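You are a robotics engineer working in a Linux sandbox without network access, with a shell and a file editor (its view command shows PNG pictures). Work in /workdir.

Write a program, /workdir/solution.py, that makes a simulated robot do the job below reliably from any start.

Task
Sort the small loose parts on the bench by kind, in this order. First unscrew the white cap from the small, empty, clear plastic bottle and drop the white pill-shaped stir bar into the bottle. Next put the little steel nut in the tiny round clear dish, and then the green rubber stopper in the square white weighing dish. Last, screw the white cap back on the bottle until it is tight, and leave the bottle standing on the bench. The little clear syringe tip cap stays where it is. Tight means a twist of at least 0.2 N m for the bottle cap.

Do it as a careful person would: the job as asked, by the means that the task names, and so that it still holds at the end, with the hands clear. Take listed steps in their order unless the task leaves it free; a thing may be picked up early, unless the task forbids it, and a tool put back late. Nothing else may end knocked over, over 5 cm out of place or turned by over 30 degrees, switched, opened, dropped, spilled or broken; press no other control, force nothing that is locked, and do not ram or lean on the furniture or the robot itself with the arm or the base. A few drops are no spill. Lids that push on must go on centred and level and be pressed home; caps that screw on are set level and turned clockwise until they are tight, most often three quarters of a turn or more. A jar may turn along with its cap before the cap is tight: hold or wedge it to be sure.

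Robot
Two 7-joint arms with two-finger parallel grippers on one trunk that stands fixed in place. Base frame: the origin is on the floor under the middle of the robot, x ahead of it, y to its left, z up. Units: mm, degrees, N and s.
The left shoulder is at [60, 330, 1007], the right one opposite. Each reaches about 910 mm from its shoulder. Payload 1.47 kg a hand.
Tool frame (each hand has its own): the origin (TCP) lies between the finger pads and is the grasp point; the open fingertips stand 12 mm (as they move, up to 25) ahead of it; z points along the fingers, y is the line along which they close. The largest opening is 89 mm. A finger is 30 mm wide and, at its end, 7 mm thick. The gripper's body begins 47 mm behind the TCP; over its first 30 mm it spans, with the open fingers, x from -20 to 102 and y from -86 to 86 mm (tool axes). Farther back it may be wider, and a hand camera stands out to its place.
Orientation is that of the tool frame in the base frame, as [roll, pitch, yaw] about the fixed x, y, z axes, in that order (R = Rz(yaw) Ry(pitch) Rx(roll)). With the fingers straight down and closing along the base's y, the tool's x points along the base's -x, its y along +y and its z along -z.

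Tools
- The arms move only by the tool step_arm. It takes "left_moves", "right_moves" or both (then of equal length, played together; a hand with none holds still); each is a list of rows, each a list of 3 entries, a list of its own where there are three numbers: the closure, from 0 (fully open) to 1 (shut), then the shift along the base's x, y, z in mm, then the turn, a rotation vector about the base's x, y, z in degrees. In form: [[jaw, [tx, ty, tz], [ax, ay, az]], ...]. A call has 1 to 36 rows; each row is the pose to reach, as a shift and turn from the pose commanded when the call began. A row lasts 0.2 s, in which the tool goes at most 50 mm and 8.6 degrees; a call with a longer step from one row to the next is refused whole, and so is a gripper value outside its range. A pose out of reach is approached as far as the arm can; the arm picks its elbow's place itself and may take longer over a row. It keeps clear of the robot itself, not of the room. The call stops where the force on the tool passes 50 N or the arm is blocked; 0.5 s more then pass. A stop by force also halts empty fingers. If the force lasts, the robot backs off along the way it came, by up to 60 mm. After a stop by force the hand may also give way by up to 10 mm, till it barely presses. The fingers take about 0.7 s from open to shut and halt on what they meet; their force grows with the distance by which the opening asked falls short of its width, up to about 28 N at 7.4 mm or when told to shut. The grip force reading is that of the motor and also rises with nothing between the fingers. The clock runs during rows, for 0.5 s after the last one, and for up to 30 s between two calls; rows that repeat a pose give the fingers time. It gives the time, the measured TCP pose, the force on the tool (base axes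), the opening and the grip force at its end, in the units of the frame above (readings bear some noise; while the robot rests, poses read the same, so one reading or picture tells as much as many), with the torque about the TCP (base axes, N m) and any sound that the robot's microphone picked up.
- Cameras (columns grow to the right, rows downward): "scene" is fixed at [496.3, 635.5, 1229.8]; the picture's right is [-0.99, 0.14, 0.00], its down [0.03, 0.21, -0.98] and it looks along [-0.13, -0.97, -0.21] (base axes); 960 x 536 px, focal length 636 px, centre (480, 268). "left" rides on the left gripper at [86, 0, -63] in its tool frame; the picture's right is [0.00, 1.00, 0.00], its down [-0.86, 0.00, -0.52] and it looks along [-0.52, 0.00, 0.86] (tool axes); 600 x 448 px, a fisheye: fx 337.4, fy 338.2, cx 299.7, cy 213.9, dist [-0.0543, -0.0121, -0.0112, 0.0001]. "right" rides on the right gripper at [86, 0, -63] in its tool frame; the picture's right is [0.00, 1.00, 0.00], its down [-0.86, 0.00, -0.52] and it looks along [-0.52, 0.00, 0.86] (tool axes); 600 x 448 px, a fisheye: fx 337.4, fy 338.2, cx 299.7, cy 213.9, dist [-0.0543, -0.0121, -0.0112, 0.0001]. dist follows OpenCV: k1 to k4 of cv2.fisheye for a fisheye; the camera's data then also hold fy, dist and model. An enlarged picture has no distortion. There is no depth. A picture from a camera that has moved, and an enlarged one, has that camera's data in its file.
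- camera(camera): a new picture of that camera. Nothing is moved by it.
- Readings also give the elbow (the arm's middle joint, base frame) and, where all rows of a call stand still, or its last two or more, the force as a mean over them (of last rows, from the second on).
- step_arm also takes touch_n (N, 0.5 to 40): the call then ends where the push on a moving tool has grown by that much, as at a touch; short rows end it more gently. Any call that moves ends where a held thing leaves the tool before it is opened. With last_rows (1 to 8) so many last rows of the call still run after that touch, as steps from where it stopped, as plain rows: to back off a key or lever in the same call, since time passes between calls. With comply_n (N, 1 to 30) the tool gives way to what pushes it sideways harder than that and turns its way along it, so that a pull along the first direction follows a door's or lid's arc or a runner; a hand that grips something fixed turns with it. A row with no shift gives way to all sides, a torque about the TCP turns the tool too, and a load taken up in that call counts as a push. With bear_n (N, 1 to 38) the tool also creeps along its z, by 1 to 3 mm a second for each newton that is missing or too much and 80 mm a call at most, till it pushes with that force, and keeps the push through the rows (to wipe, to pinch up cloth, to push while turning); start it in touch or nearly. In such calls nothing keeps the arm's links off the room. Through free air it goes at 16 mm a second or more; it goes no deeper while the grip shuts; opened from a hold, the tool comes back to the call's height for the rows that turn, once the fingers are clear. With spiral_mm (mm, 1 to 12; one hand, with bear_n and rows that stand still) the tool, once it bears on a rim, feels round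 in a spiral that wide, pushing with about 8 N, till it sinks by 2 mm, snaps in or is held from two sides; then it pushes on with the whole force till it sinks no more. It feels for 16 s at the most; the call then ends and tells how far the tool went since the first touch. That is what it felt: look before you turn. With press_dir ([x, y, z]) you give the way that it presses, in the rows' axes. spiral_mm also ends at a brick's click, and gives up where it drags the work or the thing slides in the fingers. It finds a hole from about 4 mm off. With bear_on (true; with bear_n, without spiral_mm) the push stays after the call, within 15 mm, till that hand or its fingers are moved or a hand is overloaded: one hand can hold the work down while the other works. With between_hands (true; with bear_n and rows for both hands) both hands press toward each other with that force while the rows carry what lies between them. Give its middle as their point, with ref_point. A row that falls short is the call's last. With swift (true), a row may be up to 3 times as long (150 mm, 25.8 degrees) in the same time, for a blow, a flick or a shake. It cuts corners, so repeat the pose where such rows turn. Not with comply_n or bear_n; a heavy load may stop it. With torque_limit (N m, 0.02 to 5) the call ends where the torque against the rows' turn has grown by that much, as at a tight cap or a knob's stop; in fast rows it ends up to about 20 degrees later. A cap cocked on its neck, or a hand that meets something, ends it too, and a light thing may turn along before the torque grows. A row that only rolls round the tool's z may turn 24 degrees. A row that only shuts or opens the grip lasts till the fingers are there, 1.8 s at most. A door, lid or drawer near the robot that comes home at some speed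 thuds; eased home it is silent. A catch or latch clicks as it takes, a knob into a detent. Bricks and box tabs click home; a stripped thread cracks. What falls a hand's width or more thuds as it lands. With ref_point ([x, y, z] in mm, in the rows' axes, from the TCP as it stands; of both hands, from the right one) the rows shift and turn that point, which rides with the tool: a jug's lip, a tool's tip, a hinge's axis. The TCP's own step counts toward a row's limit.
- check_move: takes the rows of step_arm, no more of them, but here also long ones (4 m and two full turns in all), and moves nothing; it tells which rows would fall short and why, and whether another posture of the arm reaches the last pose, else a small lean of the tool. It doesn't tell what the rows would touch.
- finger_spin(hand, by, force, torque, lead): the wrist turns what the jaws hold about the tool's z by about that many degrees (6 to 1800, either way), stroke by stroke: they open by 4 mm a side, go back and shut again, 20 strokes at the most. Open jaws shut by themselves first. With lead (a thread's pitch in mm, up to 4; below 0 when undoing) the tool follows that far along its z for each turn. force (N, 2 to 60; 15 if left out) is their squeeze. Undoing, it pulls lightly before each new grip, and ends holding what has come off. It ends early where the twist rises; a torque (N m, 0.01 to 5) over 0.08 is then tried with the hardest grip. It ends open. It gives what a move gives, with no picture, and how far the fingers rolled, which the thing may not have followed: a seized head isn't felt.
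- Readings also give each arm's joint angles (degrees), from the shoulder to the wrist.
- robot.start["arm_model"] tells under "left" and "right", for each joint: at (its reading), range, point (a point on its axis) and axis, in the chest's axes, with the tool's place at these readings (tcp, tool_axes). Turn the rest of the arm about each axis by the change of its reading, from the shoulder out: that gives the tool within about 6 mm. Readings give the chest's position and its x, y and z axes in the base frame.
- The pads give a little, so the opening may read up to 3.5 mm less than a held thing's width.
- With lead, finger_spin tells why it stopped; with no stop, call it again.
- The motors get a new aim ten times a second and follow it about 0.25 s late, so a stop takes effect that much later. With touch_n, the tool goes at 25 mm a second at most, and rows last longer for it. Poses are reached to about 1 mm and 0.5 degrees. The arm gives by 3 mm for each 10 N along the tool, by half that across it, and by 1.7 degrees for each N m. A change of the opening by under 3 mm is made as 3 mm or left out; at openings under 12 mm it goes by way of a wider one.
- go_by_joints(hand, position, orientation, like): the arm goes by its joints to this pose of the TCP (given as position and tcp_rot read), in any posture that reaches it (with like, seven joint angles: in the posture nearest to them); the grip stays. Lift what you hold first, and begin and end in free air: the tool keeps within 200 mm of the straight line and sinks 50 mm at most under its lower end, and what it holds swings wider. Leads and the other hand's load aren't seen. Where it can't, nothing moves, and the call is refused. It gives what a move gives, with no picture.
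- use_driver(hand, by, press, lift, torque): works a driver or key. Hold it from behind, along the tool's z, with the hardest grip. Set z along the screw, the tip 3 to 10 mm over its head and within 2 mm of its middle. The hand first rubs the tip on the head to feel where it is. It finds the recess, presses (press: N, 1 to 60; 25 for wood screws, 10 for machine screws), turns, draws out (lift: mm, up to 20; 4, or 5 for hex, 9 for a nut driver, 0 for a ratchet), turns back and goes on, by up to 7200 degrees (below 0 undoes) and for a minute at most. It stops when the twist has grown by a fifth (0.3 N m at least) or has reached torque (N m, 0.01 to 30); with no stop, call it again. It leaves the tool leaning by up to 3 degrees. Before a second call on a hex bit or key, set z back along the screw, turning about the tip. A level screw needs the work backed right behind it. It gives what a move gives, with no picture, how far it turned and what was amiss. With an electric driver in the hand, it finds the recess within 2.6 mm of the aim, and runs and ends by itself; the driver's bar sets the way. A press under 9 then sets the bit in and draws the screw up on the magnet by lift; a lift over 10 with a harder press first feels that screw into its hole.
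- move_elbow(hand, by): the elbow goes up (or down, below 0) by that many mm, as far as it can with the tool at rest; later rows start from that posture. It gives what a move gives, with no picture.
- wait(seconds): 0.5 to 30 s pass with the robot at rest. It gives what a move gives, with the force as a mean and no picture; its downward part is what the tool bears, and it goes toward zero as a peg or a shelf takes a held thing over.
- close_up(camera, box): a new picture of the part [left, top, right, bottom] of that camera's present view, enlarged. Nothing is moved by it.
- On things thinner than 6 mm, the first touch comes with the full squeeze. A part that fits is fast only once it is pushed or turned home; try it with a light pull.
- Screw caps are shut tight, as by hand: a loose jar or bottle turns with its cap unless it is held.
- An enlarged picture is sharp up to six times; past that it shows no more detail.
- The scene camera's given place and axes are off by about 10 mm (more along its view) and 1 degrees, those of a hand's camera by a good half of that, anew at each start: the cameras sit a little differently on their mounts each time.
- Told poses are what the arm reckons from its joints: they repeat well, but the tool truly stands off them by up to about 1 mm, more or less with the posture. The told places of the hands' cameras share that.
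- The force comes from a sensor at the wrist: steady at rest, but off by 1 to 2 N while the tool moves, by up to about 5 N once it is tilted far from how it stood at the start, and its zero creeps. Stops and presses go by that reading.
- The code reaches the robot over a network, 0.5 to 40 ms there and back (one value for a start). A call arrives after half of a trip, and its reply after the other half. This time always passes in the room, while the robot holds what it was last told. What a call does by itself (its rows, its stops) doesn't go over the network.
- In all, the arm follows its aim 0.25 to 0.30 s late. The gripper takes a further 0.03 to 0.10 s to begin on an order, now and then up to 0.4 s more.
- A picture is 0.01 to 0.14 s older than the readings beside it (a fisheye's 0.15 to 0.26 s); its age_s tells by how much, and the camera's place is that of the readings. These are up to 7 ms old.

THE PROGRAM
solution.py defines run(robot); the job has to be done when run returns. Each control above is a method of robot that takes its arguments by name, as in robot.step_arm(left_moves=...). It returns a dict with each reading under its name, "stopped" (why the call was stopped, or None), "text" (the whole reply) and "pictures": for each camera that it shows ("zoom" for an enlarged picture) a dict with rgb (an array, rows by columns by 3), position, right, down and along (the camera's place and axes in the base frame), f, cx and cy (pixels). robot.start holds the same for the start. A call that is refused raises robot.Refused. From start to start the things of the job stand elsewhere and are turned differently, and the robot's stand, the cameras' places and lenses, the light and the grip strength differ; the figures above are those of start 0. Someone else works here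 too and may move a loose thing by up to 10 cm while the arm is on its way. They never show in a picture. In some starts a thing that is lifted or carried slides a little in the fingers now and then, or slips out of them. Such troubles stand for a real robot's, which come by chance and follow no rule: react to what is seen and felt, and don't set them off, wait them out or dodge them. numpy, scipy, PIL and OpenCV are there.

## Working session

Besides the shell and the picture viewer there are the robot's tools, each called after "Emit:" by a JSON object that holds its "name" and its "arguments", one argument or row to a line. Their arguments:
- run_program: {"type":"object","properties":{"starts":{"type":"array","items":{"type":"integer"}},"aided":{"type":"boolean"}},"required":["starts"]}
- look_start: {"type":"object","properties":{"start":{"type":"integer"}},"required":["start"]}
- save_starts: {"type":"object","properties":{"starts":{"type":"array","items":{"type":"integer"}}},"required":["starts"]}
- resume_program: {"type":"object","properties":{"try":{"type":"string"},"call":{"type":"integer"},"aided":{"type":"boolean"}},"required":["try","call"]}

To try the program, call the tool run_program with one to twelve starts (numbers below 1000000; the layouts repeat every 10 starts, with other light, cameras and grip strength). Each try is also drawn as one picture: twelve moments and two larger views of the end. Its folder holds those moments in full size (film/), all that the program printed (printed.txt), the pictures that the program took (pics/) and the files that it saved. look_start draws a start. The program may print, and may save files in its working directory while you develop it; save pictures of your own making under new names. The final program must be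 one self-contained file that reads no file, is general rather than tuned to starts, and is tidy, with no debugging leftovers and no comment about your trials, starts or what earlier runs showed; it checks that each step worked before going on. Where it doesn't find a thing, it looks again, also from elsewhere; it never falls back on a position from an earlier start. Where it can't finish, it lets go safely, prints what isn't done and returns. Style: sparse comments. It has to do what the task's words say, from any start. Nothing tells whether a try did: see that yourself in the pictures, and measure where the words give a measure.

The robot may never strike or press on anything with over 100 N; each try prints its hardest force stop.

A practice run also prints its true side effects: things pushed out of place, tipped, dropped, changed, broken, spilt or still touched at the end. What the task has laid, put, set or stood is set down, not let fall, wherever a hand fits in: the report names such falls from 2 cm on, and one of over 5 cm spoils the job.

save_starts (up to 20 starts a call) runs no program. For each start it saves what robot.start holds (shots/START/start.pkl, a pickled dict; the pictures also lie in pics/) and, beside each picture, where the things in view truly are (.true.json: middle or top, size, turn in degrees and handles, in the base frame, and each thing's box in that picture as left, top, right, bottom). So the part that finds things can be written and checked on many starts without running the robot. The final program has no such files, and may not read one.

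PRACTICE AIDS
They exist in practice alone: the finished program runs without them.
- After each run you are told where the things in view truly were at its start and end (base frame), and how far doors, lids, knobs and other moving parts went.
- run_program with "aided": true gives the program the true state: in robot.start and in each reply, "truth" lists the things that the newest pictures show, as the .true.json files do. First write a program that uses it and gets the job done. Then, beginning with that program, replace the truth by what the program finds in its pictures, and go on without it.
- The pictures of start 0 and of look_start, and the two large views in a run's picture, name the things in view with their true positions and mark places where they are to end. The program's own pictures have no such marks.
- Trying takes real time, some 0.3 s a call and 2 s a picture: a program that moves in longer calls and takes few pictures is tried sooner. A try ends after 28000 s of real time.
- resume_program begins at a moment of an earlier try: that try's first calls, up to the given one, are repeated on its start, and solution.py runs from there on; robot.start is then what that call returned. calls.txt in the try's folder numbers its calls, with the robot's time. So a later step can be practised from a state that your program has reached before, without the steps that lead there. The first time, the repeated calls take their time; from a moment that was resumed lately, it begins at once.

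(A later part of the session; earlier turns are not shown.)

```bash
cd /workdir && cat src/g_job.py
```

```text
# The least score at which a sighting counts, and the height to look at.
SURE = {"capped": (0.36, 100), "bottle": (0.34, 95), "cap": (0.36, 15), "bar": (0.44, 4), "nut": (0.38, 4), "dish": (0.38, 5),
        "tray": (0.54, 26), "stopper": (0.5, 20)}
# Heights of the floor and of the fingertips when letting go, and the radius that counts as inside.
TARGETS = {"dish": (1, 8.5, 17), "tray": (4, 8, 30), None: (0, 1, 0)}
FAR_LOOKS = [(520, 350, 300), (555, 210, 300), (520, 70, 300)]
NEAR_LOOKS = [(480, y, 210) for y in (440, 300, 160, 20)] + [(620, y, 210) for y in (20, 160, 300, 440)]
HOLD_JOINTS = {True: (50, 30, 12, 105, -125, 55, 140), False: (30, 36, -12, 104, 140, 61, -150)}
UPRIGHT_JOINTS = (20, -15, 0, 105, 0, 90, -90)
UPRIGHT_PLACES = [(400, 200, 1170), (430, 120, 1200), (400, 260, 1200)]
CAP_GRIP = BENCH + 122
STROKE = 60
TIGHT = 0.33


class Job:
    def __init__(self, robot):
        self.robot, state = robot, dict(robot.start)
        self.hands = self.left, self.right = [Hand(robot, state, name) for name in ("left", "right")]
        self.bench, self.leads = Bench(), {}
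        self.things = self.bench.things
        self.heading = None  # of the left hand while it lies sideways for the bottle
        self.view, self.just_found = None, None

    # Looking

    def sweep(self, looks, calibrate=False):
        """Both cameras look straight down on the bench, each from several places."""
        views, fingers = [], {hand: [] for hand in self.hands}
        for x, y, height in looks:
            goals = {hand: Pose(np.array([x, y - 420.0 * (hand is self.right), BENCH + height]), attitude(0, (25, 0))) for hand in self.hands}
            play({hand: hand.path(goal) + [goal] * 4 for hand, goal in goals.items()})
            for hand in self.hands:
                views.append(hand.picture(hand.centre - [0, 0.055 * hand.focal], 0.47 * hand.focal))
                if calibrate:
                    fingers[hand].append(hand.picture(hand.centre + [0, 0.1 * hand.focal], 0.6 * hand.focal))
        if calibrate:
            for hand in self.hands:
                hand.camera_offset += camera_offset(fingers[hand])
        return views

    def survey(self):
        play({hand: hand.path(Pose(np.array([380.0, 380.0 * hand.side, 1220]), hand.aim.axes), hand.home) for hand in self.hands})
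        views = self.sweep(FAR_LOOKS, calibrate=True)
        clutter = Clutter(views)
        for kind in ("capped", "bar", "nut", "dish", "stopper", "tray"):
            self.leads[kind] = leads_in(views, kind, clutter, tumbled=False)
            if self.leads[kind] and self.leads[kind][0].score > SURE[kind][0] / 2:
                self.things[kind] = self.leads[kind].pop(0)
                clutter.forget(self.things[kind].xy, BULK[kind][0][0] * 1.3 + 10)
        self.bench.clutter = clutter

    def sight(self, hand, kind, half, around=None):
        """Looks for the thing near where it should be; returns how far from there it is, or None."""
        before = self.things.get(kind, Sighting(0, around))
        expected = before.xy if around is None else around
        least, height = SURE[kind]
        half += BULK[kind][0][0]
        self.view = hand.look(at(expected, BENCH + height), half)

        def merit(seen):
            likely = apart(seen.xy, expected) < 8 and kind in self.things
            hidden = self.bench.hides(at(seen.xy, BENCH + height), self.view.eye, kind)
            return seen.score + 0.08 * likely - 0.1 * hidden - self.bench.clutter.doubt(seen.xy, kind)

        best = max(sightings(self.view, expected, half + 20, np.clip(half / 220, 0.4, 0.6), kind), key=merit, default=None)
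        if best is None or merit(best) < least:
            return None
        self.things[kind] = best._replace(turn=before.turn + wrap(best.turn - before.turn, 180))
        return apart(best.xy, expected)

    def watch(self, hand, xy, height, swing=0):
        """Brings the camera itself straight over the place, as nearly as the arm reaches."""
        azimuth = hand.outward(xy) + swing
        axes = attitude(azimuth, 25 * unit(azimuth))
        pose = Pose(at(xy, BENCH + height) - axes @ CAMERA_PLACE, axes)
        while not hand.reaches(pose):
            pose = Pose(pose.position - at(10 * unit(hand.outward(xy)), 0), axes)
        self.travel(hand, pose)

    def spot(self, kind, xy, height, half, swing=0):
        """Looks down on the place with the hand that is busy anyway, or else the nearer one."""
        hand = min(self.hands, key=lambda hand: apart(xy, hand.shoulder) - 300 * bool(hand.load) + 60 * hand.parked)
        self.watch(hand, xy, height, swing)
        return self.sight(hand, kind, half, xy) is not None

    def search(self, kind):
        """Looks from higher up and from other sides, then at the other likely places, then over the whole bench."""
        self.let_go_of_bottle()
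        last, self.just_found = self.things.pop(kind, None), kind
        if last and any(self.spot(kind, last.xy, *look) for look in ((280, 60), (340, 190), (280, 150, 100), (280, 150, -100))):
            return
        for looks in (None, FAR_LOOKS, NEAR_LOOKS):
            if looks:
                self.withdraw()
                self.leads[kind] = leads_in(self.sweep(looks), kind, self.bench.clutter)
            while self.leads.get(kind):
                if self.spot(kind, self.leads[kind].pop(0).xy, 280, 60):
                    return
        raise Failed(f"the {kind} is nowhere to be seen")

    def locate(self, kind):
        if kind not in self.things or not self.things[kind].score:
            self.search(kind)

    def confirm(self, hand, kind, half):
        """Checks that the thing is still in its place, unless it is hidden from here and was just seen from elsewhere."""
        moved, excused, self.just_found = self.sight(hand, kind, half), self.just_found == kind, None
        if moved is None and not excused:
            self.search(kind)
            raise Retry(f"the {kind} was not seen in its place")
        if moved and moved > 12:
            raise Retry(f"the {kind} has moved")

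    # Moving

    def route(self, hand, goal):
        """Up, across and down again; higher where the left hand's camera stands in the way."""
        height = TRAVEL + 45 * (self.heading is not None)
        ends = [end for end in (hand.aim, goal) if tips_of(end)[2] < BENCH + height - 5]
        return [hand.hover(tips_of(end), height, azimuth_and_lean(end.axes)[0]) for end in ends] + [goal]

    def park(self, hand):
        if not hand.parked:
            hand.move(*self.route(hand, hand.home))

    def withdraw(self):
        self.let_go_of_bottle()
        for hand in self.hands:
            self.park(hand)

    def travel(self, hand, pose, **options):
        if hand is self.left:
            self.let_go_of_bottle()
            self.park(self.right)
        elif self.heading is None:
            self.park(self.left)
        hand.move(*self.route(hand, pose), pose, **options)

    def approach(self, hand, kind, plan, gap=None):
        """Comes to rest over the planned pose and looks; returns that pose, corrected."""
        if plan(None).cost > 0.8 and self.heading is not None:
            self.let_go_of_bottle()
        for _ in range(3):
            pose, before = plan(None).pose, self.things[kind]
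            if pose is None:
                break
            azimuth = azimuth_and_lean(pose.axes)[0]
            self.travel(hand, hand.hover(before.xy, TRAVEL, azimuth), gap=gap)
            self.confirm(hand, kind, 110)
            same = self.things[kind].pose == before.pose and (before.pose != "lying" or abs(self.things[kind].turn - before.turn) < 40)
            if same and (pose := plan(azimuth).pose):
                return pose
        raise Retry(f"the {hand.name} hand finds no way to the {kind}")

    def pick(self, hand, kind):
        plan = partial(self.bench.grasp, hand, kind)
        pose = self.approach(hand, kind, plan, GRIPS[kind, self.things[kind].pose].opening)
        seen = self.things[kind]
        grip = GRIPS[kind, seen.pose]
        if kind != "cap" or seen.pose == "upright":
            hand.move(raised(pose, 50), step=30)
            moved = self.sight(hand, kind, 30)
            if moved is None or self.things[kind].pose != seen.pose:
                self.things[kind] = seen
            elif moved > 12 or not (pose := plan(hand.azimuth).pose):
                raise Retry(f"the {kind} has moved")
        seen = self.things[kind]
        hand.move(raised(pose, 35), gap=grip.opening, step=30)
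        self.bench.misses.append(hand.azimuth)
        if grip.tips:
            hand.move(pose, touch_n=3)
        else:
            hand.feel(raised(pose, -4), touch_n=2)
            if hand.aim.position[2] > pose.position[2] + 3 + 4 * self.inside(kind, "tray"):
                raise Retry(f"the fingers landed on something beside the {kind}")
            if abs(pose.axes[2, 1]) > 0.03:
                hand.feel(raised(hand.aim, 1), gap=grip.widths[1] + 3, settle=2)
                hand.feel(raised(hand.aim, -6), touch_n=2)
            hand.move(raised(hand.aim, 0.4))
        hand.set_gap(0)
        if not grip.widths[0] < hand.gap < grip.widths[1]:
            raise Retry(f"the fingers missed the {kind}")
        position, axes = hand.aim
        middle = axes.T @ (at(seen.xy, BENCH + grip.middle) - position) * [1, 0, 1]
        up, under = (at(unit(hand.azimuth), 0), 16.5 if seen.pose == "inverted" else 10.5) if flips(axes) else (UP, grip.middle)
        level = seen.pose == "upright" and axes[2, 2] < -0.999
        hand.load = Load(kind, hand.gap, middle, axes.T @ up, axes.T @ at(unit(seen.turn), 0), under, level)
        self.bench.misses = []
        del self.things[kind]

    def set_down(self, hand, target, xy=None):
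        """Lowers the load into a dish or onto the bench, and lets go."""
        load, (floor, tips, _) = hand.load, TARGETS[target]

        def plan(near):
            return self.bench.release(hand, self.things[target].xy if target else xy, floor, tips, [target], near)

        if target:
            pose = self.approach(hand, target, plan)
        elif pose := plan(None).pose:
            self.travel(hand, raised(pose, 70))
        else:
            raise Retry(f"no room for the {load.kind}")
        hand.move(raised(pose, 60), raised(pose, 18), step=35)
        hand.feel(raised(pose, max(-4, least_height(pose.axes, load.width + 9, tips) - pose.position[2])), touch_n=2)
        if hand.aim.position[2] > pose.position[2] + 12:
            raise Retry(f"something is in the way of the {load.kind}")
        xy = (hand.aim.position + hand.aim.axes @ load.middle)[:2]
        self.things[load.kind] = Sighting(1, xy, hand.azimuth, "lying" if load.kind == "bar" else "upright")
        hand.set_gap(max(load.width + 9, 20))
        hand.move(raised(hand.aim, 12), raised(hand.aim, 65), step=12)

    def lay_aside(self, hand, *others):
        """Sets the load down on bare bench, where the other hands reach it too."""
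        self.set_down(hand, None, self.bench.free_spot(tips_of(hand.aim)[:2], [hand, *others]))

    def recover(self):
        """Opens and lifts the hands after a mishap, and notes where a lost load may lie."""
        for hand in (self.right, self.left):
            if hand.dropped:
                self.things[hand.load.kind] = Sighting(0, tips_of(hand.aim)[:2])
                hand.load = None
            if hand is self.left and self.heading is not None:
                continue
            if not hand.load and hand.jaw == 1:
                hand.set_gap(max(hand.gap + 9, 24))
            if tips_of(hand.aim)[2] < BENCH + TRAVEL - 5:
                hand.feel(raised(hand.aim, 30), hand.hover(tips_of(hand.aim), TRAVEL, hand.azimuth), step=25)

    def attempt(self, step, tries=8):
        for number in range(tries):
            try:
                if number:
                    self.recover()
                return step()
            except (Retry, self.robot.Refused) as mishap:
                print(f"{mishap}; trying again")
        raise Failed("too many tries")

    # The parts

    def carrier(self, kind, target):
        """The hand that holds the thing already, or else the one best placed to fetch it."""
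        for hand in self.hands:
            if hand.load and hand.load.kind == kind:
                return hand
        self.locate(kind)
        hand = min(self.hands, key=lambda hand: self.bench.grasp(hand, kind).cost + self.strain(hand, kind, target))
        self.pick(hand, kind)
        return hand

    def strain(self, hand, kind, target):
        """How hard it is for the hand to bring the thing to the target; from 2 on it cannot."""
        if kind == "cap":
            return 3.0 * (hand is self.left)
        distance = apart(self.things[target].xy, hand.shoulder)
        return 2.0 if distance > (830 if target == "bottle" else 775) else max(0, distance - 620) / 400

    def fetch(self, kind, target):
        """Returns a hand that holds the thing as the target needs it, by way of the bench if it has to change hands or be righted."""
        self.locate(target)
        for _ in range(6):
            hand = self.carrier(kind, target)
            if self.strain(hand, kind, target) < 2 and (kind != "cap" or hand.load.level):
                return hand
            self.let_go_of_bottle()
            self.lay_aside(hand, *([self.right] if kind == "cap" else self.hands))
        raise Failed(f"the {kind} cannot be brought to the {target}")

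    def inside(self, kind, target):
        return {kind, target} <= set(self.things) and apart(self.things[kind].xy, self.things[target].xy) < TARGETS[target][2]

    def put(self, kind, target):
        self.locate(target)
        if not any(hand.load for hand in self.hands):
            self.locate(kind)
        if self.inside(kind, target):
            return
        hand = self.fetch(kind, target)
        self.set_down(hand, target)
        hand.move(hand.hover(self.things[target].xy, TRAVEL, hand.azimuth))
        for unseen in [name for name in (kind, target) if self.sight(hand, name, 45) is None]:
            self.search(unseen)
        if not self.inside(kind, target):
            raise Retry(f"the {kind} is not in the {target}")

    def drop_bar(self):
        hand = self.fetch("bar", "bottle")
        self.watch(hand, self.things["bottle"].xy, 280)
        self.confirm(hand, "bottle", 50)
        xy, watching, empty = self.things["bottle"].xy, hand.aim, self.view
        along = hand.load.along * -np.sign(hand.load.along[0])
        heading = hand.outward(xy)
        axes = attitude(heading, np.clip(65 - np.degrees(np.arcsin(along[2])), 45, 80) * unit(heading))
        in_neck = Pose(at(xy, BENCH + RIM + 0.5) - axes @ (hand.load.middle + 8 * along), axes)
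        hand.move(raised(in_neck, 45), raised(in_neck, 16))
        hand.feel(in_neck, touch_n=2)
        if hand.aim.position[2] > in_neck.position[2] + 4:
            hand.move(raised(hand.aim, 60))
            self.lay_aside(hand)
            raise Retry("the bar met the rim")
        hand.set_gap(22)
        hand.move(raised(hand.aim, 50), watching)
        if has_changed(empty, hand.look(at(xy, BENCH + SURE["bottle"][1]), 50 + BULK["bottle"][0][0]), xy):
            return
        if self.spot("bar", xy, 340, 190) and apart(self.things["bar"].xy, xy) > 33:
            raise Retry("the bar fell beside the bottle")
        self.things.pop("bar", None)

    # The cap

    def hold_bottle(self, kind):
        """The left hand comes down beside the bottle, lying nearly flat, and grips its body."""
        left = self.left
        if self.bench.lane:
            return
        self.let_go_of_bottle()
        self.locate(kind)
        self.travel(left, left.hover((tips_of(left.aim)[:2] + [400, 150]) / 2, 230, -60), gap=FULL_GAP)
        for pose in self.bench.hold_poses(left, self.right, kind):
            heading = azimuth_and_lean(pose.axes)[0]
            with suppress(self.robot.Refused):
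                left.change_posture(raised(pose, 190), HOLD_JOINTS[wrap(heading - left.outward(pose.position)) > 0])
                self.heading = heading
                break
        else:
            raise Failed("the left hand cannot get at the bottle")
        left.move(raised(pose, 125))
        self.confirm(left, kind, 40)
        xy = self.things[kind].xy
        left.move(raised(hold_pose(xy, heading), 100))
        left.move(hold_pose(xy, heading), touch_n=5)
        left.set_gap(0)
        if not 55 < left.gap < 64:
            raise Retry("the left hand missed the bottle")
        if not self.right.reaches(Pose(at(xy, CAP_GRIP + 30), attitude(0))):
            xy = self.bench.free_spot(xy, [self.right], [kind], 70)
            left.move(raised(left.aim, 45), raised(hold_pose(xy, heading), 45), step=20)
            left.feel(raised(hold_pose(xy, heading), -3), touch_n=2)
            self.things[kind] = Sighting(1, xy)
        self.bench.lane = [(Sighting(1, xy - back * unit(heading)), radius, height, 0)
                           for back, radius, height in ((40, 80, 75), (70, 30, 185), (110, 60, 120), (190, 55, 140), (270, 55, 160), (350, 60, 220))]

    def let_go_of_bottle(self):
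        if self.heading is not None:
            self.park(self.right)
            self.bench.lane = []
            self.left.set_gap(FULL_GAP)
            self.left.feel(Pose(at(self.left.aim.position, BENCH + 244), self.left.aim.axes), step=30)
            for place in UPRIGHT_PLACES:
                with suppress(self.robot.Refused):
                    self.left.change_posture(Pose(np.array(place, float), attitude(-90)), UPRIGHT_JOINTS)
                    self.heading = None
                    return
            raise Retry("the left hand cannot turn upright")

    def over_bottle(self, kind, azimuth, gap=None):
        """Brings the right hand over the held bottle; returns the bottle's axis."""
        held = self.things[kind]
        self.travel(self.right, self.right.hover(held.xy, TRAVEL + 15 * (kind == "bottle"), azimuth), gap=gap)
        moved = self.sight(self.right, kind, 12)
        if moved is None or moved > 7:
            self.things[kind] = held
        return self.things[kind].xy

    def regrip(self, xy, height, azimuth):
        right = self.right
        right.set_gap(44)
        right.move(Pose(at(xy, height), right.aim.axes), Pose(at(xy, height), attitude(azimuth)))
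        right.set_gap(0)
        if not 30 < right.gap < 35:
            raise Retry("the fingers missed the cap")

    def take_cap_off(self):
        right = self.right
        self.hold_bottle("capped")
        first, last = self.heading - STROKE / 2, self.heading + STROKE / 2
        xy = self.over_bottle("capped", first, 48)
        right.move(Pose(at(xy, CAP_GRIP), attitude(first)), touch_n=4)
        for stroke in range(14):
            height = CAP_GRIP + 0.5 * min(stroke, 6)
            self.regrip(xy, height, first)
            right.move(Pose(at(xy, height + 0.5), attitude(last)))
            if stroke >= 5 and stroke % 2 and not right.feel(raised(right.aim, 24), touch_n=4) and right.gap > 30:
                self.things["bottle"] = self.things.pop("capped", None) or self.things["bottle"]
                right.load = Load("cap", right.gap, np.array([0, 0, CAP_GRIP - BENCH - 105]), -UP, np.array([1.0, 0, 0]), 14, True)
                return
        raise Failed("the cap does not come off")

    def unscrew(self):
        if "bottle" not in self.things:
            self.take_cap_off()
        if self.right.load:
            self.lay_aside(self.right)
        self.let_go_of_bottle()
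        self.locate("cap")

    def seat_cap(self):
        """Sets the cap on the neck; returns the place of their axis."""
        right = self.right
        self.hold_bottle("bottle")
        self.fetch("cap", "bottle")
        self.hold_bottle("bottle")
        axes, load = attitude(self.heading + STROKE / 2), right.load
        xy = self.over_bottle("bottle", self.heading + STROKE / 2) - (axes @ load.middle)[:2]
        seated = Pose(at(xy, BENCH + 94.5 + load.under + load.middle[2]), axes)
        right.move(raised(seated, 28), step=20)
        right.feel(raised(seated, -3), touch_n=3)
        if right.aim.position[2] > seated.position[2] + 9:
            right.feel(right.aim, settle=2, bear_n=6, spiral_mm=5)
        if right.aim.position[2] > seated.position[2] + 9:
            raise Retry("the cap does not sit on the neck")
        self.things["capped"] = self.things.pop("bottle")
        return (right.aim.position + axes @ load.middle)[:2]

    def tighten(self, last):
        """Turns on in small steps as far as this grip goes; tells whether the cap is tight."""
        right, slack = self.right, self.right.twist
        while wrap(right.azimuth - last) > 1:
            right.move(Pose(right.aim.position, attitude(right.azimuth - 2)), settle=1)
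            if right.twist - slack > TIGHT:
                return True
        return False

    def screw_on(self):
        right = self.right
        if "capped" in self.things:
            self.take_cap_off()
        xy = self.seat_cap()
        first, last = self.heading + STROKE / 2, self.heading - STROKE / 2
        turned, snug, tight = 0, False, False
        while not tight:
            if turned > 700:
                raise Retry("the thread does not take")
            self.regrip(xy, CAP_GRIP + max(0, 2.5 - turned / 120), first)
            if snug:
                tight = self.tighten(last)
            else:
                snug = bool(right.feel(Pose(right.aim.position, attitude(last)), bear_n=4, torque_limit=0.15))
            turned += wrap(first - right.azimuth)
        if turned < 150:
            raise Retry("the cap is cocked")
        right.set_gap(50)
        right.move(raised(right.aim, 30))
        self.let_go_of_bottle()
        if not self.spot("capped", self.things["capped"].xy, 300, 40):
            self.search("capped")

    def let_go_safely(self):
        for hand in self.hands:
            with suppress(Failed):
                self.attempt(lambda hand=hand: hand.load and self.lay_aside(hand), 3)
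        with suppress(Failed):
            self.attempt(self.withdraw, 3)

    def run(self):
        steps = [("look over the bench", self.survey),
                 ("unscrew the cap", self.unscrew),
                 ("drop the stir bar into the bottle", self.drop_bar),
                 ("put the nut in the clear dish", partial(self.put, "nut", "dish")),
                 ("put the stopper in the weighing dish", partial(self.put, "stopper", "tray")),
                 ("screw the cap back on", self.screw_on)]
        try:
            while steps:
                self.attempt(steps[0][1])
                steps.pop(0)
        except Failed as reason:
            print(f"Stopped, as {reason}. Not done: {'; '.join(words for words, _ in steps)}.")
            with suppress(Retry, self.robot.Refused):
                self.recover()
        self.let_go_safely()


def run(robot):
    Job(robot).run()
```

```bash
cd /workdir && cat src/z_debug.py src/x_stress.py; cat dg.py; cat lv.py
```

```text
# ---------- development only ----------
import pickle, time, traceback, functools
_LOG, _TXT, _TR, _CTX, _JOB, _CNT = [], [], {}, [], [], {}
_FAULT = {}
_N = {'capped':'bottle cap','bottle':'plastic bottle','cap':'bottle cap','bar':'magnetic stir bar','nut':'steel nut','dish':'small clear dish','stopper':'rubber stopper','tray':'weighing dish'}
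class _Spy:
    def __init__(self, r): self._r, self.start, self.Refused, self.clock = r, r.start, r.Refused, 0; self.note(r.start)
    def note(self, rep):
        self.clock = rep.get('clock', self.clock)
        for t in rep.get('truth', []) or []:
            if t['name'] in _N.values() or t['name'] == 'syringe tip cap':
                o = _TR.get(t['name']); _TR[t['name']] = t
                if o and np.linalg.norm(np.subtract(o['centre'], t['centre'])) > 1.8: _TXT.append(f"        ~ {t['name']} {t['centre']} yaw {t['yaw']} tilt {t['tilt']}")
    def __getattr__(self, n):
        def f(**k):
            if n == 'step_arm' and _JOB:
                for hand in _JOB[0].hands:
                    rows = k.get(hand.name + '_moves')
                    if rows and hand.load and hand.pose.position[2] > 1040 and 'touch_n' not in k and len(rows) > 2:
                        c = _CNT[hand.load.kind] = _CNT.get(hand.load.kind, 0) + 1
                        if c in _FAULT.get('drop', {}).get(hand.load.kind, ()) and ('set_down' in _CTX or 'over_bottle' in _CTX or _CTX[-1] == 'drop_bar'):
                            _TXT.append('!!! TEST drop ' + hand.load.kind)
                            m = max(2, len(rows) * 2 // 3); j = max(0, 1 - (hand.gap + 10) / 89)
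                            k[hand.name + '_moves'] = [[j if m - 2 <= i < m + 1 else r[0], r[1], r[2]] for i, r in enumerate((rows[:m] + [rows[m - 1]] * 5))]
                        elif c in _FAULT.get('drop', {}).get(hand.load.kind, ()): _CNT[hand.load.kind] -= 1
            rep = getattr(self._r, n)(**k)
            if n == 'wait': pass
            elif n == 'close_up':
                p = rep['pictures']['zoom']
                _LOG.append(dict({a: b for a, b in p.items() if a != 'rgb'}, png=cv2.imencode('.png', p['rgb'][..., ::-1])[1], h=k['camera'], gap=self.state[k['camera'] + '_finger_gap'], tag=_CTX[-1] if _CTX else '', ctx='/'.join(_CTX), clock=self.clock))
            else:
                for h in ('left', 'right'):
                    if h + '_moves' in k or k.get('hand') == h:
                        az, ln = azimuth_and_lean(Rotation.from_euler('xyz', rep[h + '_tcp_rot'], degrees=True).as_matrix())
                        ex = [l for l in rep['text'].split('\n') if l and not l.startswith(('left', 'right', 'chest', 'clock', 'stopped'))]
                        _TXT.append(f"    {self.n} t{rep['clock']} {n[:2]} {h[0]} {rep[h+'_position']} az{az:.0f} ln{np.linalg.norm(ln):.0f} g{rep[h+'_finger_gap']} F{rep[h+'_wrist_force']} Tz{rep[h+'_torque'][2]} {({a:b for a,b in k.items() if 'moves' not in a} or '') if n=='step_arm' else ''} {(rep['stopped'] or '')[:130]} {ex or ''}")
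            self.note(rep); self.n += 1
            for hand in _JOB[0].hands if _JOB and n == 'step_arm' else ():
                t = [t for t in rep.get('truth', []) if hand.load and t['name'] == _N[hand.load.kind]]
                if t and rep[hand.name + '_finger_gap'] > 2:
                    o = Rotation.from_euler('xyz', rep[hand.name + '_tcp_rot'], degrees=True).as_matrix().T @ (np.array(t[0]['centre']) - rep[hand.name + '_position'])
                    b = _CNT.setdefault(id(hand.load), [o, hand.load])
                    if np.linalg.norm(o - b[0]) > 1.9: _TXT.append(f'!!! SLID {hand.load.kind} {(o - b[0]).round(1)}'); b[0] = o
            if n == 'close_up': _LOG[-1]['truth'] = dict(_TR)
            return rep
        return f
    n = 1
def _wrap(name):
    f = getattr(Job, name)
    @functools.wraps(f)
    def g(self, *a, **k):
        lab = name + '(' + ','.join(x.name[0] if isinstance(x, Hand) else x for x in a if isinstance(x, (str, Hand))) + ')'
        if name not in ('sight', 'approach'): _TXT.append(lab)
        _CTX.append(name)
        if name in ('approach', 'hold_bottle'):
            q = a[-1] if name == 'hold_bottle' else a[1]
            if q in _FAULT.get('shift', ()) and q in self.things and ('shift', q) not in _CNT:
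                _CNT['shift', q] = 1; rs = np.random.RandomState(int(self.things[q].xy[0] * 100)); d = rs.uniform(50, 100) * unit(rs.uniform(0, 360))
                self.things[q] = self.things[q]._replace(xy=self.things[q].xy + d); _TXT.append(f'!!! TEST shift {q} {d.round()}')
        try:
            if name == 'sight': exp = self.things[a[1]].xy if len(a) < 4 else a[3]
            r = f(self, *a, **k)
            if name == 'sight':
                if a[1] == 'cap' and _FAULT.get('flip') and 'flip' not in _CNT and r is not None: self.things['cap'] = self.things['cap']._replace(pose='inverted')
                s = self.things.get(a[1]); t = _TR.get(_N[a[1]]); _LOG[-1].update(name=a[1], half=a[2], exp=exp, res=r, seen=tuple(s) if s else None, off=a[0].camera_offset)
                _TXT.append(f"  #{len(_LOG)-1} {lab} half {a[2]} -> " + ('NONE' if r is None else f"moved {r:.1f} score {s.score:.2f} {s.xy.round(1)} {s.pose} turn {s.turn:.0f}" + (f" err {(s.xy - t['centre'][:2]).round(1)}" if t else '')))
            if name == 'pick' and a[1] == 'cap': _CNT['flip'] = 1
            if name == 'survey':
                _TXT.append('  ' + ' '.join(f"{q}:{s.score:.2f}{s.xy.round()}/{self.leads[q][0].score if self.leads.get(q) else 0:.2f}" for q, s in self.things.items()) + f' front {self.bench.clutter.front} cam {self.left.camera_offset.round(1)} {self.right.camera_offset.round(1)}')
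            return r
        except Retry as e:
            if not getattr(e, 'seen', 0): e.seen = 1; _TXT.append(f'!!! {e}')
            raise
        finally: _CTX.pop()
    setattr(Job, name, g)
for _n in ('survey', 'sight', 'search', 'approach', 'pick', 'set_down', 'put', 'drop_bar', 'hold_bottle', 'over_bottle', 'unscrew', 'screw_on', 'recover', 'take_cap_off', 'seat_cap', 'tighten', 'let_go_safely'):
    if hasattr(Job, _n): _wrap(_n)
_init = Job.__init__
def _i(self, robot): _init(self, robot); robot.state = self.left.state; _JOB.append(self)
Job.__init__ = _i
_run = run
def run(robot):
    t0 = time.time()
    try: _run(_Spy(robot))
    except Exception as e: _TXT.append(traceback.format_exc()); print('EXC', repr(e)[:200])
    finally:
        _TXT.append(f'real {time.time()-t0:.0f}')
        open('trace.txt', 'w').write('\n'.join(_TXT) + '\n'); pickle.dump(dict(views=_LOG, truth=_TR), open('log.pkl', 'wb'))

_sg = Hand.set_gap
_ASK = [0]
def _set_gap(self, gap):
    if gap == 0 and _ASK[0] and 'pick' in _CTX:
        self.feel(self.aim, gap=_ASK[0], settle=1)
        if self.gap > _ASK[0] + 1.5: return
    _sg(self, gap)
Hand.set_gap = _set_gap
Hand.dropped = property(lambda s: bool(s.load) and s.gap < s.load.width - 2.2)
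def _stress(self):
    self.attempt(self.survey); home = self.things['nut'].xy
    for k in range(9):
        _ASK[0] = 8 * (k % 2)
        hand = self.attempt(lambda: self.carrier('nut', 'dish'), 5); g = hand.gap; a = hand.azimuth
        try:
            for j in range(10):
                self.travel(hand, hand.hover(self.things['dish'].xy + ([30, 80], [0, -60])[j % 2], TRAVEL, hand.azimuth))
            _TXT.append('!!! STRESS no slip'); self.lay_aside(hand)
        except Retry:
            tip = tips_of(hand.pose); self.robot.wait(seconds=1); self.recover(); 
            try: self.locate('nut')
            finally:
                t = _TR['steel nut']; _TXT.append(f"!!! STRESS ask {_ASK[0]} g {g} leg {j} dist {apart(tip, t['centre']):.0f} {t['centre']} tilt {t['tilt']} found err {apart(self.things['nut'].xy, t['centre']) if 'nut' in self.things else -1:.0f}")
Job.run = _stress
# digest of traces: dg.py NNN
import sys,glob,re,ast,numpy as np
for r in sorted(sum([glob.glob(f'runs/{a}*') for a in sys.argv[1:]],[])):
    L=open(r+'/trace.txt').read().split('\n'); out=[]; hand={}; last={}; ctx=ctx0=''; call=''; low={}
    for l in L:
        m=re.match(r'    (\d+) t([\d.]+) \w\w (\w) (\[.*?\]) az\S+ ln\S+ g([\d.]+) F(\[.*?\])',l)
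        if m:
            hand[m[3]]=(np.array(ast.literal_eval(m[4])),float(m[5])); call=m[1]
            F=np.linalg.norm(ast.literal_eval(m[6]))
            if F>9: out.append(f'   {call} {ctx} force {m[6]}')
            if 'heard' in l and 'drop_bar' not in ctx0: out.append(f'   {call} {ctx} {l[l.index("heard"):][:30]}')
        elif l.startswith('        ~'):
            m=re.match(r'\s+~ (.*?) (\[.*?\]) yaw (\S+) tilt (\S+)',l); p=np.array(ast.literal_eval(m[2]))
            if all(np.linalg.norm(p-h[0])>45 for h in hand.values()) and not (m[1]=='magnetic stir bar' and ctx0 in('drop_bar()','screw_on()','unscrew()') and p[2]>906) and not (m[1] in ('plastic bottle','bottle cap') and p[2]>950 and ctx.startswith('over_b')): out.append(f'   {call} {ctx} MOVED {l.strip()}')
        elif l.startswith('  #'):
            m=re.search(r'err \[(.*?)\]',l); e=np.linalg.norm([float(x) for x in m[1].split()]) if m else 0
            if ('NONE' in l and 'bar) half 130' not in l) or e>4.5: out.append(l[:110])
            m=re.search(r',(\w+)\) half (\d+).*score (\S+)',l)
            if m: low[m[1]]=min(low.get(m[1],9),float(m[3]))
        elif l.startswith('!!!') or re.match(r'\w*(Error|Failed|Refused)',l): out.append(f'   {call} {l[:120]}')
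        elif l and not l.startswith((' ','real')):
            ctx=l
            if l.startswith(('unscrew','drop_bar','put','screw_on')): ctx0=l
        if l.startswith('survey') and not hand.get('x'): ctx0=l
    print('==',r[5:],'calls',call,' '.join(f'{k}{v:.2f}'.replace('0.','.') for k,v in low.items())); 
    n=int(sys.argv[0] and 14)
    print('\n'.join(out[:n]+([f'   ... {len(out)-n} more'] if len(out)>n else []))) if out else 0
# lv.py out cols width run:idx ... : montage of logged views, with found (red) and true (green) outlines
import sys,pickle,cv2,numpy as np
import importlib.util
ns={}; exec(''.join(open(f'/workdir/src/{p}.py').read() for p in 'a_head b_hand c_view d_find e_map f_plan'.split()),ns); globals().update({k:v for k,v in ns.items() if not k.startswith('__')})
N={'capped':'bottle cap','bottle':'plastic bottle','cap':'bottle cap','bar':'magnetic stir bar','nut':'steel nut','dish':'small clear dish','stopper':'rubber stopper','tray':'weighing dish'}
_c={}
def log(run):
    if run not in _c: _c[run]=pickle.load(open(f'/workdir/runs/{run}/log.pkl','rb'))
    return _c[run]
def view(d):
    p=dict(d,rgb=cv2.imdecode(d['png'],1)[...,::-1]); return View(p,d['gap'],np.array(d.get('off',np.zeros(3))))
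def draw(d,marks=True):
    v=view(d); im=cv2.imdecode(d['png'],1).copy(); k=d.get('name')
    if k and k!='stopper' and marks:
        t=d['truth'].get(N[k]); L=[]
        if t: L.append((t['centre'][:2],t['yaw'],(0,200,0)))
        if d.get('res') is not None: L.append((d['seen'][1],d['seen'][2],(0,0,255)))
        for xy,a,col in L:
            ps=d['seen'][3] if d.get('res') is not None else 'lying' if k=='bar' else 'upright'; ray=at(xy,900)-v.eye
            for h,f,w in SHAPES[k,ps].outlines:
                p=f(complex(*ray[:2])/ray[2]/np.exp(1j*np.radians(a)))[0]; q=p[::25]*np.exp(1j*np.radians(a))
                for u in v.project(np.column_stack([xy[0]+q.real,xy[1]+q.imag,np.full(len(q),900+h)])): cv2.circle(im,tuple(int(x) for x in np.clip(u,-9999,9999)),1,col,-1)
    return im
def montage(out,ims,cols,w):
    ims=[cv2.resize(i,(w,w),interpolation=cv2.INTER_AREA) for i in ims]
    while len(ims)%cols: ims.append(np.zeros_like(ims[0]))
    cv2.imwrite(f'/workdir/v/{out}.png',np.vstack([np.hstack(ims[i:i+cols]) for i in range(0,len(ims),cols)]))
if __name__=='__main__':
    out,cols,w=sys.argv[1],int(sys.argv[2]),int(sys.argv[3]); ims=[]
    for a in sys.argv[4:]:
        run,ix=a.split(':'); run=run.replace('_','_start')
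        for i in ix.split(','):
            im=draw(log(run)['views'][int(i)],not out.endswith('raw')); cv2.putText(im,f'{a.split(":")[0]}:{i}',(5,25),0,0.8,(255,0,0),2); ims.append(im)
    montage(out,ims,cols,w)
```

```bash
cd /workdir && grep -n '!!!\|syringe\|^  #' runs/019_start110/trace.txt | cut -c1-170 | tail -50
```

```text
14:  #12 sight(l,nut) half 110 -> moved 4.2 score 0.64 [559.   73.7] upright turn 0 err [-2.  -2.3]
16:  #13 sight(l,nut) half 30 -> moved 0.9 score 0.57 [559.8  73.3] upright turn 0 err [-1.2 -2.7]
41:!!! STRESS no slip
53:  #14 sight(l,nut) half 110 -> moved 2.1 score 0.65 [464.9 -50. ] upright turn -180 err [-3.1 -2. ]
55:  #15 sight(l,nut) half 30 -> moved 1.6 score 0.56 [466.5 -50. ] upright turn -180 err [-1.5 -2. ]
74:!!! SLID nut [ 54.7  -2.3 158.9]
78:  #16 sight(l,nut) half 60 -> moved 54.3 score 0.40 [526.3  51.8] upright turn 0 err [ 0.3 -3.2]
79:!!! STRESS ask 8 g 10.8 leg 6 dist 51 [526.0, 55.0, 902.0] tilt 0 found err 3
82:  #17 sight(l,nut) half 110 -> moved 3.5 score 0.45 [523.2  53.4] upright turn 0 err [-2.8 -1.6]
84:  #18 sight(l,nut) half 30 -> moved 0.4 score 0.52 [523.6  53.4] upright turn 0 err [-2.4 -1.6]
109:!!! STRESS no slip
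121:  #19 sight(l,nut) half 110 -> moved 1.5 score 0.60 [466.4 -50.1] upright turn -180 err [-2.6 -1.1]
123:  #20 sight(l,nut) half 30 -> moved 0.9 score 0.53 [466.8 -50.9] upright turn -180 err [-2.2 -1.9]
148:!!! STRESS no slip
152:!!! SLID nut [-0.   0.4  2.1]
161:  #21 sight(l,nut) half 110 -> moved 1.5 score 0.61 [466.5 -49. ] upright turn -180 err [-2.5 -1. ]
163:  #22 sight(l,nut) half 30 -> moved 1.1 score 0.52 [467.3 -49.8] upright turn -180 err [-1.7 -1.8]
188:!!! STRESS no slip
200:  #23 sight(l,nut) half 110 -> moved 1.5 score 0.61 [466.  -48.9] upright turn -180 err [-3.  -0.9]
202:  #24 sight(l,nut) half 30 -> moved 1.1 score 0.53 [466.8 -49.7] upright turn -180 err [-2.2 -1.7]
227:!!! STRESS no slip
239:  #25 sight(l,nut) half 110 -> moved 1.9 score 0.60 [465.5 -48.9] upright turn -180 err [-2.5 -0.9]
241:  #26 sight(l,nut) half 30 -> moved 1.1 score 0.53 [466.3 -49.7] upright turn -180 err [-1.7 -1.7]
266:!!! STRESS no slip
278:  #27 sight(l,nut) half 110 -> moved 1.9 score 0.59 [465.5 -48.9] upright turn -180 err [-2.5 -0.9]
280:  #28 sight(l,nut) half 30 -> moved 0.9 score 0.53 [466.3 -49.3] upright turn -180 err [-1.7 -1.3]
291:        ~ syringe tip cap [546.0, 153.0, 908.0] yaw -105.0 tilt 0
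292:!!! SLID nut [-77.  -23.7 157.8]
297:  #29 sight(l,nut) half 60 -> NONE
299:  #30 sight(l,nut) half 190 -> moved 81.2 score 0.53 [601.8 152.8] upright turn 0 err [-0.2 -4.2]
300:!!! STRESS ask 8 g 10.8 leg 2 dist 84 [602.0, 157.0, 902.0] tilt 0 found err 4
304:  #31 sight(r,nut) half 110 -> moved 2.7 score 0.53 [602.4 155.4] upright turn 0 err [ 0.4 -1.6]
306:  #32 sight(r,nut) half 30 -> moved 0.8 score 0.50 [603.2 155.4] upright turn 0 err [ 1.2 -1.6]
311:!!! the fingers missed the nut
317:  #33 sight(r,nut) half 110 -> moved 2.6 score 0.51 [600.6 155.5] upright turn 0 err [-1.4 -1.5]
319:  #34 sight(r,nut) half 30 -> moved 2.0 score 0.49 [602.6 155.5] upright turn 0 err [ 0.6 -1.5]
324:!!! the fingers missed the nut
330:  #35 sight(r,nut) half 110 -> moved 2.1 score 0.52 [600.5 155.5] upright turn 0 err [-1.5 -1.5]
332:  #36 sight(r,nut) half 30 -> moved 2.8 score 0.50 [603.3 155.5] upright turn 0 err [ 1.3 -1.5]
337:!!! the fingers missed the nut
344:  #37 sight(l,nut) half 110 -> moved 1.2 score 0.48 [603.9 154.5] upright turn 0 err [ 1.9 -2.5]
346:  #38 sight(l,nut) half 30 -> moved 1.3 score 0.45 [603.5 155.7] upright turn 0 err [ 1.5 -1.3]
349:!!! the fingers landed on something beside the nut
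355:  #39 sight(r,nut) half 110 -> moved 1.0 score 0.55 [602.5 155.7] upright turn 0 err [ 0.5 -1.3]
357:  #40 sight(r,nut) half 30 -> moved 0.4 score 0.52 [602.9 155.7] upright turn 0 err [ 0.9 -1.3]
362:!!! the fingers missed the nut
```

```bash
cd /workdir && sed -n 278,365p runs/019_start110/trace.txt | cut -c1-210; python3 lv.py a 3 420 019_110:30,31,32,37,38,40
```

```text
  #27 sight(l,nut) half 110 -> moved 1.9 score 0.59 [465.5 -48.9] upright turn -180 err [-2.5 -0.9]
    192 t279.1 st l [465.1, -48.6, 975.4] az-130 ln0 g25.5 F[0.6, 0.2, 0.5] Tz0.0   
  #28 sight(l,nut) half 30 -> moved 0.9 score 0.53 [466.3 -49.3] upright turn -180 err [-1.7 -1.3]
    195 t281.0 st l [465.5, -49.0, 960.2] az-130 ln0 g25.5 F[0.3, 0.3, 0.1] Tz0.01   
    196 t283.3 st l [465.5, -49.5, 925.1] az-130 ln0 g25.5 F[0.5, 0.4, 1.0] Tz0.0 {'touch_n': 2} stopped in row 1 (left hand): the force on the tool changed by as much as was asked; the commanded pose now lies 
    197 t284.1 st l [465.5, -49.5, 925.1] az-130 ln0 g25.5 F[0.3, 0.5, 0.6] Tz0.0   
    198 t285.2 st l [466.2, -49.1, 925.4] az-130 ln0 g10.8 F[0.2, 0.3, 0.6] Tz0.0   
    199 t287.6 st l [533.2, 108.7, 1084.8] az-130 ln0 g10.8 F[0.4, 0.3, 0.1] Tz0.0   
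        ~ steel nut [535.0, 111.0, 1061.0] yaw 110.0 tilt 0
    200 t289.1 st l [503.4, -31.4, 1084.6] az-130 ln0 g10.8 F[0.3, 0.4, 0.2] Tz-0.01   
        ~ steel nut [505.0, -30.0, 1061.0] yaw 110.0 tilt 0
    201 t290.8 st l [533.4, 109.0, 1084.6] az-130 ln0 g7.7 F[0.2, 0.1, 0.1] Tz0.0  stopped in row 5 (left hand): the held thing left the tool; the commanded pose is now the measured one ['heard: thud']
        ~ steel nut [603.0, 155.0, 903.0] yaw 34.0 tilt 10
        ~ syringe tip cap [546.0, 153.0, 908.0] yaw -105.0 tilt 0
!!! SLID nut [-77.  -23.7 157.8]
        ~ steel nut [602.0, 157.0, 902.0] yaw 34.0 tilt 0
recover()
search(nut)
    203 t296.3 st l [486.7, 130.2, 1086.2] az-25 ln25 g7.7 F[0.7, 0.3, 0.2] Tz-0.04   
  #29 sight(l,nut) half 60 -> NONE
    206 t298.6 st l [486.5, 130.4, 1147.1] az-25 ln25 g7.7 F[0.6, 0.5, 0.0] Tz-0.05   
  #30 sight(l,nut) half 190 -> moved 81.2 score 0.53 [601.8 152.8] upright turn 0 err [-0.2 -4.2]
!!! STRESS ask 8 g 10.8 leg 2 dist 84 [602.0, 157.0, 902.0] tilt 0 found err 4
pick(r,nut)
    209 t306.3 st l [379.9, 400.2, 1150.0] az-90 ln0 g7.7 F[0.4, 0.1, 0.1] Tz0.01   
    210 t310.2 st r [594.8, 146.9, 1081.9] az-180 ln22 g25.5 F[-0.1, 0.7, -1.1] Tz-0.03   
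  #31 sight(r,nut) half 110 -> moved 2.7 score 0.53 [602.4 155.4] upright turn 0 err [ 0.4 -1.6]
    213 t313.1 st r [581.6, 155.4, 978.6] az-180 ln20 g25.5 F[0.1, 1.0, -0.4] Tz-0.06   
  #32 sight(r,nut) half 30 -> moved 0.8 score 0.50 [603.2 155.4] upright turn 0 err [ 1.2 -1.6]
    216 t315.2 st r [582.2, 155.6, 963.2] az-180 ln20 g25.5 F[0.0, 0.7, -0.5] Tz-0.03   
    217 t317.5 st r [582.0, 156.0, 928.9] az-180 ln20 g25.9 F[0.2, 0.4, 0.3] Tz-0.04 {'touch_n': 2} stopped in row 1 (right hand): the force on the tool changed by as much as was asked; the commanded pose now l
    218 t318.3 st r [582.1, 155.9, 928.9] az-180 ln20 g25.5 F[0.1, 0.5, -0.1] Tz-0.04   
    219 t319.4 st r [582.0, 155.5, 929.1] az-180 ln20 g0.0 F[0.0, 0.7, -0.4] Tz-0.04   
!!! the fingers missed the nut
recover()
    220 t320.8 st r [582.0, 155.5, 929.1] az-180 ln20 g24.1 F[0.1, 0.7, -0.3] Tz-0.04   
    221 t322.7 st r [583.0, 149.4, 1083.3] az-180 ln22 g24.1 F[0.1, 0.5, -1.3] Tz-0.02   
pick(r,nut)
    222 t328.0 st r [596.1, 147.7, 1083.2] az-180 ln24 g26.9 F[0.1, 0.8, -0.8] Tz-0.04   
  #33 sight(r,nut) half 110 -> moved 2.6 score 0.51 [600.6 155.5] upright turn 0 err [-1.4 -1.5]
    225 t330.6 st r [579.9, 154.6, 978.6] az-180 ln20 g26.9 F[0.1, 0.4, -0.1] Tz-0.02   
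  #34 sight(r,nut) half 30 -> moved 2.0 score 0.49 [602.6 155.5] upright turn 0 err [ 0.6 -1.5]
    228 t332.6 st r [581.8, 155.1, 964.8] az-180 ln20 g26.9 F[0.0, 0.8, -0.4] Tz-0.04   
    229 t334.9 st r [581.9, 155.3, 929.0] az-180 ln20 g26.9 F[0.5, 0.7, 0.1] Tz-0.02 {'touch_n': 2} stopped in row 1 (right hand): the force on the tool changed by as much as was asked; the commanded pose now l
    230 t335.7 st r [581.9, 155.3, 929.1] az-180 ln20 g26.9 F[0.4, 0.7, -0.1] Tz-0.02   
    231 t336.8 st r [582.0, 155.0, 929.3] az-180 ln20 g0.0 F[0.3, 0.8, -0.5] Tz-0.04   
!!! the fingers missed the nut
recover()
    232 t338.0 st r [582.0, 155.0, 929.4] az-180 ln20 g24.1 F[0.2, 0.7, -0.3] Tz-0.03   
    233 t340.1 st r [583.8, 149.1, 1083.1] az-180 ln20 g24.1 F[-0.1, 0.4, -0.6] Tz-0.03   
pick(r,nut)
    234 t345.2 st r [595.6, 148.5, 1082.6] az180 ln22 g26.9 F[-0.1, 0.6, -0.5] Tz-0.03   
  #35 sight(r,nut) half 110 -> moved 2.1 score 0.52 [600.5 155.5] upright turn 0 err [-1.5 -1.5]
    237 t348.0 st r [578.4, 155.1, 977.9] az180 ln20 g26.9 F[0.0, 0.6, -0.8] Tz-0.03   
  #36 sight(r,nut) half 30 -> moved 2.8 score 0.50 [603.3 155.5] upright turn 0 err [ 1.3 -1.5]
    240 t350.0 st r [581.5, 155.0, 964.0] az180 ln20 g26.9 F[0.1, 0.8, -0.4] Tz-0.04   
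    241 t352.3 st r [581.6, 155.0, 929.2] az180 ln20 g24.1 F[0.3, 0.6, 0.4] Tz-0.04 {'touch_n': 2} stopped in row 1 (right hand): the force on the tool changed by as much as was asked; the commanded pose now li
    242 t353.6 st r [581.4, 155.0, 929.2] az180 ln20 g26.9 F[0.3, 0.9, -0.2] Tz-0.04   
    243 t354.7 st r [581.3, 155.1, 929.1] az180 ln20 g0.0 F[0.3, 0.8, -0.4] Tz-0.04   
!!! the fingers missed the nut
recover()
    244 t355.8 st r [581.3, 155.2, 929.2] az180 ln20 g24.1 F[0.4, 0.8, 0.1] Tz-0.03   
    245 t357.8 st r [583.5, 150.0, 1082.6] az180 ln20 g24.1 F[0.0, 0.4, -1.4] Tz-0.02   
pick(l,nut)
    246 t369.8 st r [331.0, -499.6, 1179.8] az90 ln0 g24.1 F[0.2, 0.6, -0.6] Tz-0.02   
    247 t372.9 st l [602.8, 155.3, 1084.8] az-0 ln0 g25.5 F[0.5, 0.3, 0.2] Tz-0.01   
  #37 sight(l,nut) half 110 -> moved 1.2 score 0.48 [603.9 154.5] upright turn 0 err [ 1.9 -2.5]
    250 t375.9 st l [599.9, 154.2, 979.0] az0 ln32 g25.5 F[0.8, 0.4, 0.1] Tz-0.04   
  #38 sight(l,nut) half 30 -> moved 1.3 score 0.45 [603.5 155.7] upright turn 0 err [ 1.5 -1.3]
    253 t377.9 st l [600.0, 155.6, 964.4] az0 ln32 g25.5 F[0.7, 0.4, 0.1] Tz-0.03   
    254 t379.5 st l [599.1, 155.7, 947.5] az0 ln32 g25.5 F[-0.3, 0.6, 0.6] Tz-0.03 {'touch_n': 2} stopped in row 1 (left hand): the force on the tool changed by as much as was asked; the commanded pose now lies
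!!! the fingers landed on something beside the nut
recover()
    255 t381.4 st l [612.6, 155.7, 1085.1] az-0 ln0 g25.5 F[0.3, 0.2, 0.2] Tz-0.01   
pick(r,nut)
    256 t388.5 st l [380.5, 400.0, 1149.8] az-90 ln0 g25.5 F[0.9, -0.1, 0.3] Tz-0.01   
    257 t393.2 st r [596.6, 149.2, 1082.5] az180 ln24 g26.9 F[0.0, 0.4, -1.0] Tz-0.02   
  #39 sight(r,nut) half 110 -> moved 1.0 score 0.55 [602.5 155.7] upright turn 0 err [ 0.5 -1.3]
    260 t396.0 st r [581.6, 155.2, 978.4] az-180 ln20 g26.9 F[0.1, 0.7, -0.5] Tz-0.04   
  #40 sight(r,nut) half 30 -> moved 0.4 score 0.52 [602.9 155.7] upright turn 0 err [ 0.9 -1.3]
    263 t398.1 st r [582.1, 155.3, 963.0] az-180 ln20 g26.9 F[0.2, 0.9, -0.4] Tz-0.04   
    264 t400.4 st r [581.7, 154.9, 929.0] az-180 ln20 g24.1 F[0.1, 0.6, 0.5] Tz-0.03 {'touch_n': 2} stopped in row 1 (right hand): the force on the tool changed by as much as was asked; the commanded pose now l
    265 t401.6 st r [581.7, 154.9, 928.9] az-180 ln20 g26.9 F[0.1, 0.6, -0.2] Tz-0.03   
    266 t403.0 st r [581.7, 154.9, 928.9] az-180 ln20 g0.0 F[0.0, 0.5, -0.1] Tz-0.03   
!!! the fingers missed the nut
Traceback (most recent call last):
  File "solution.py", line 1293, in run
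    try: _run(_Spy(robot))
```

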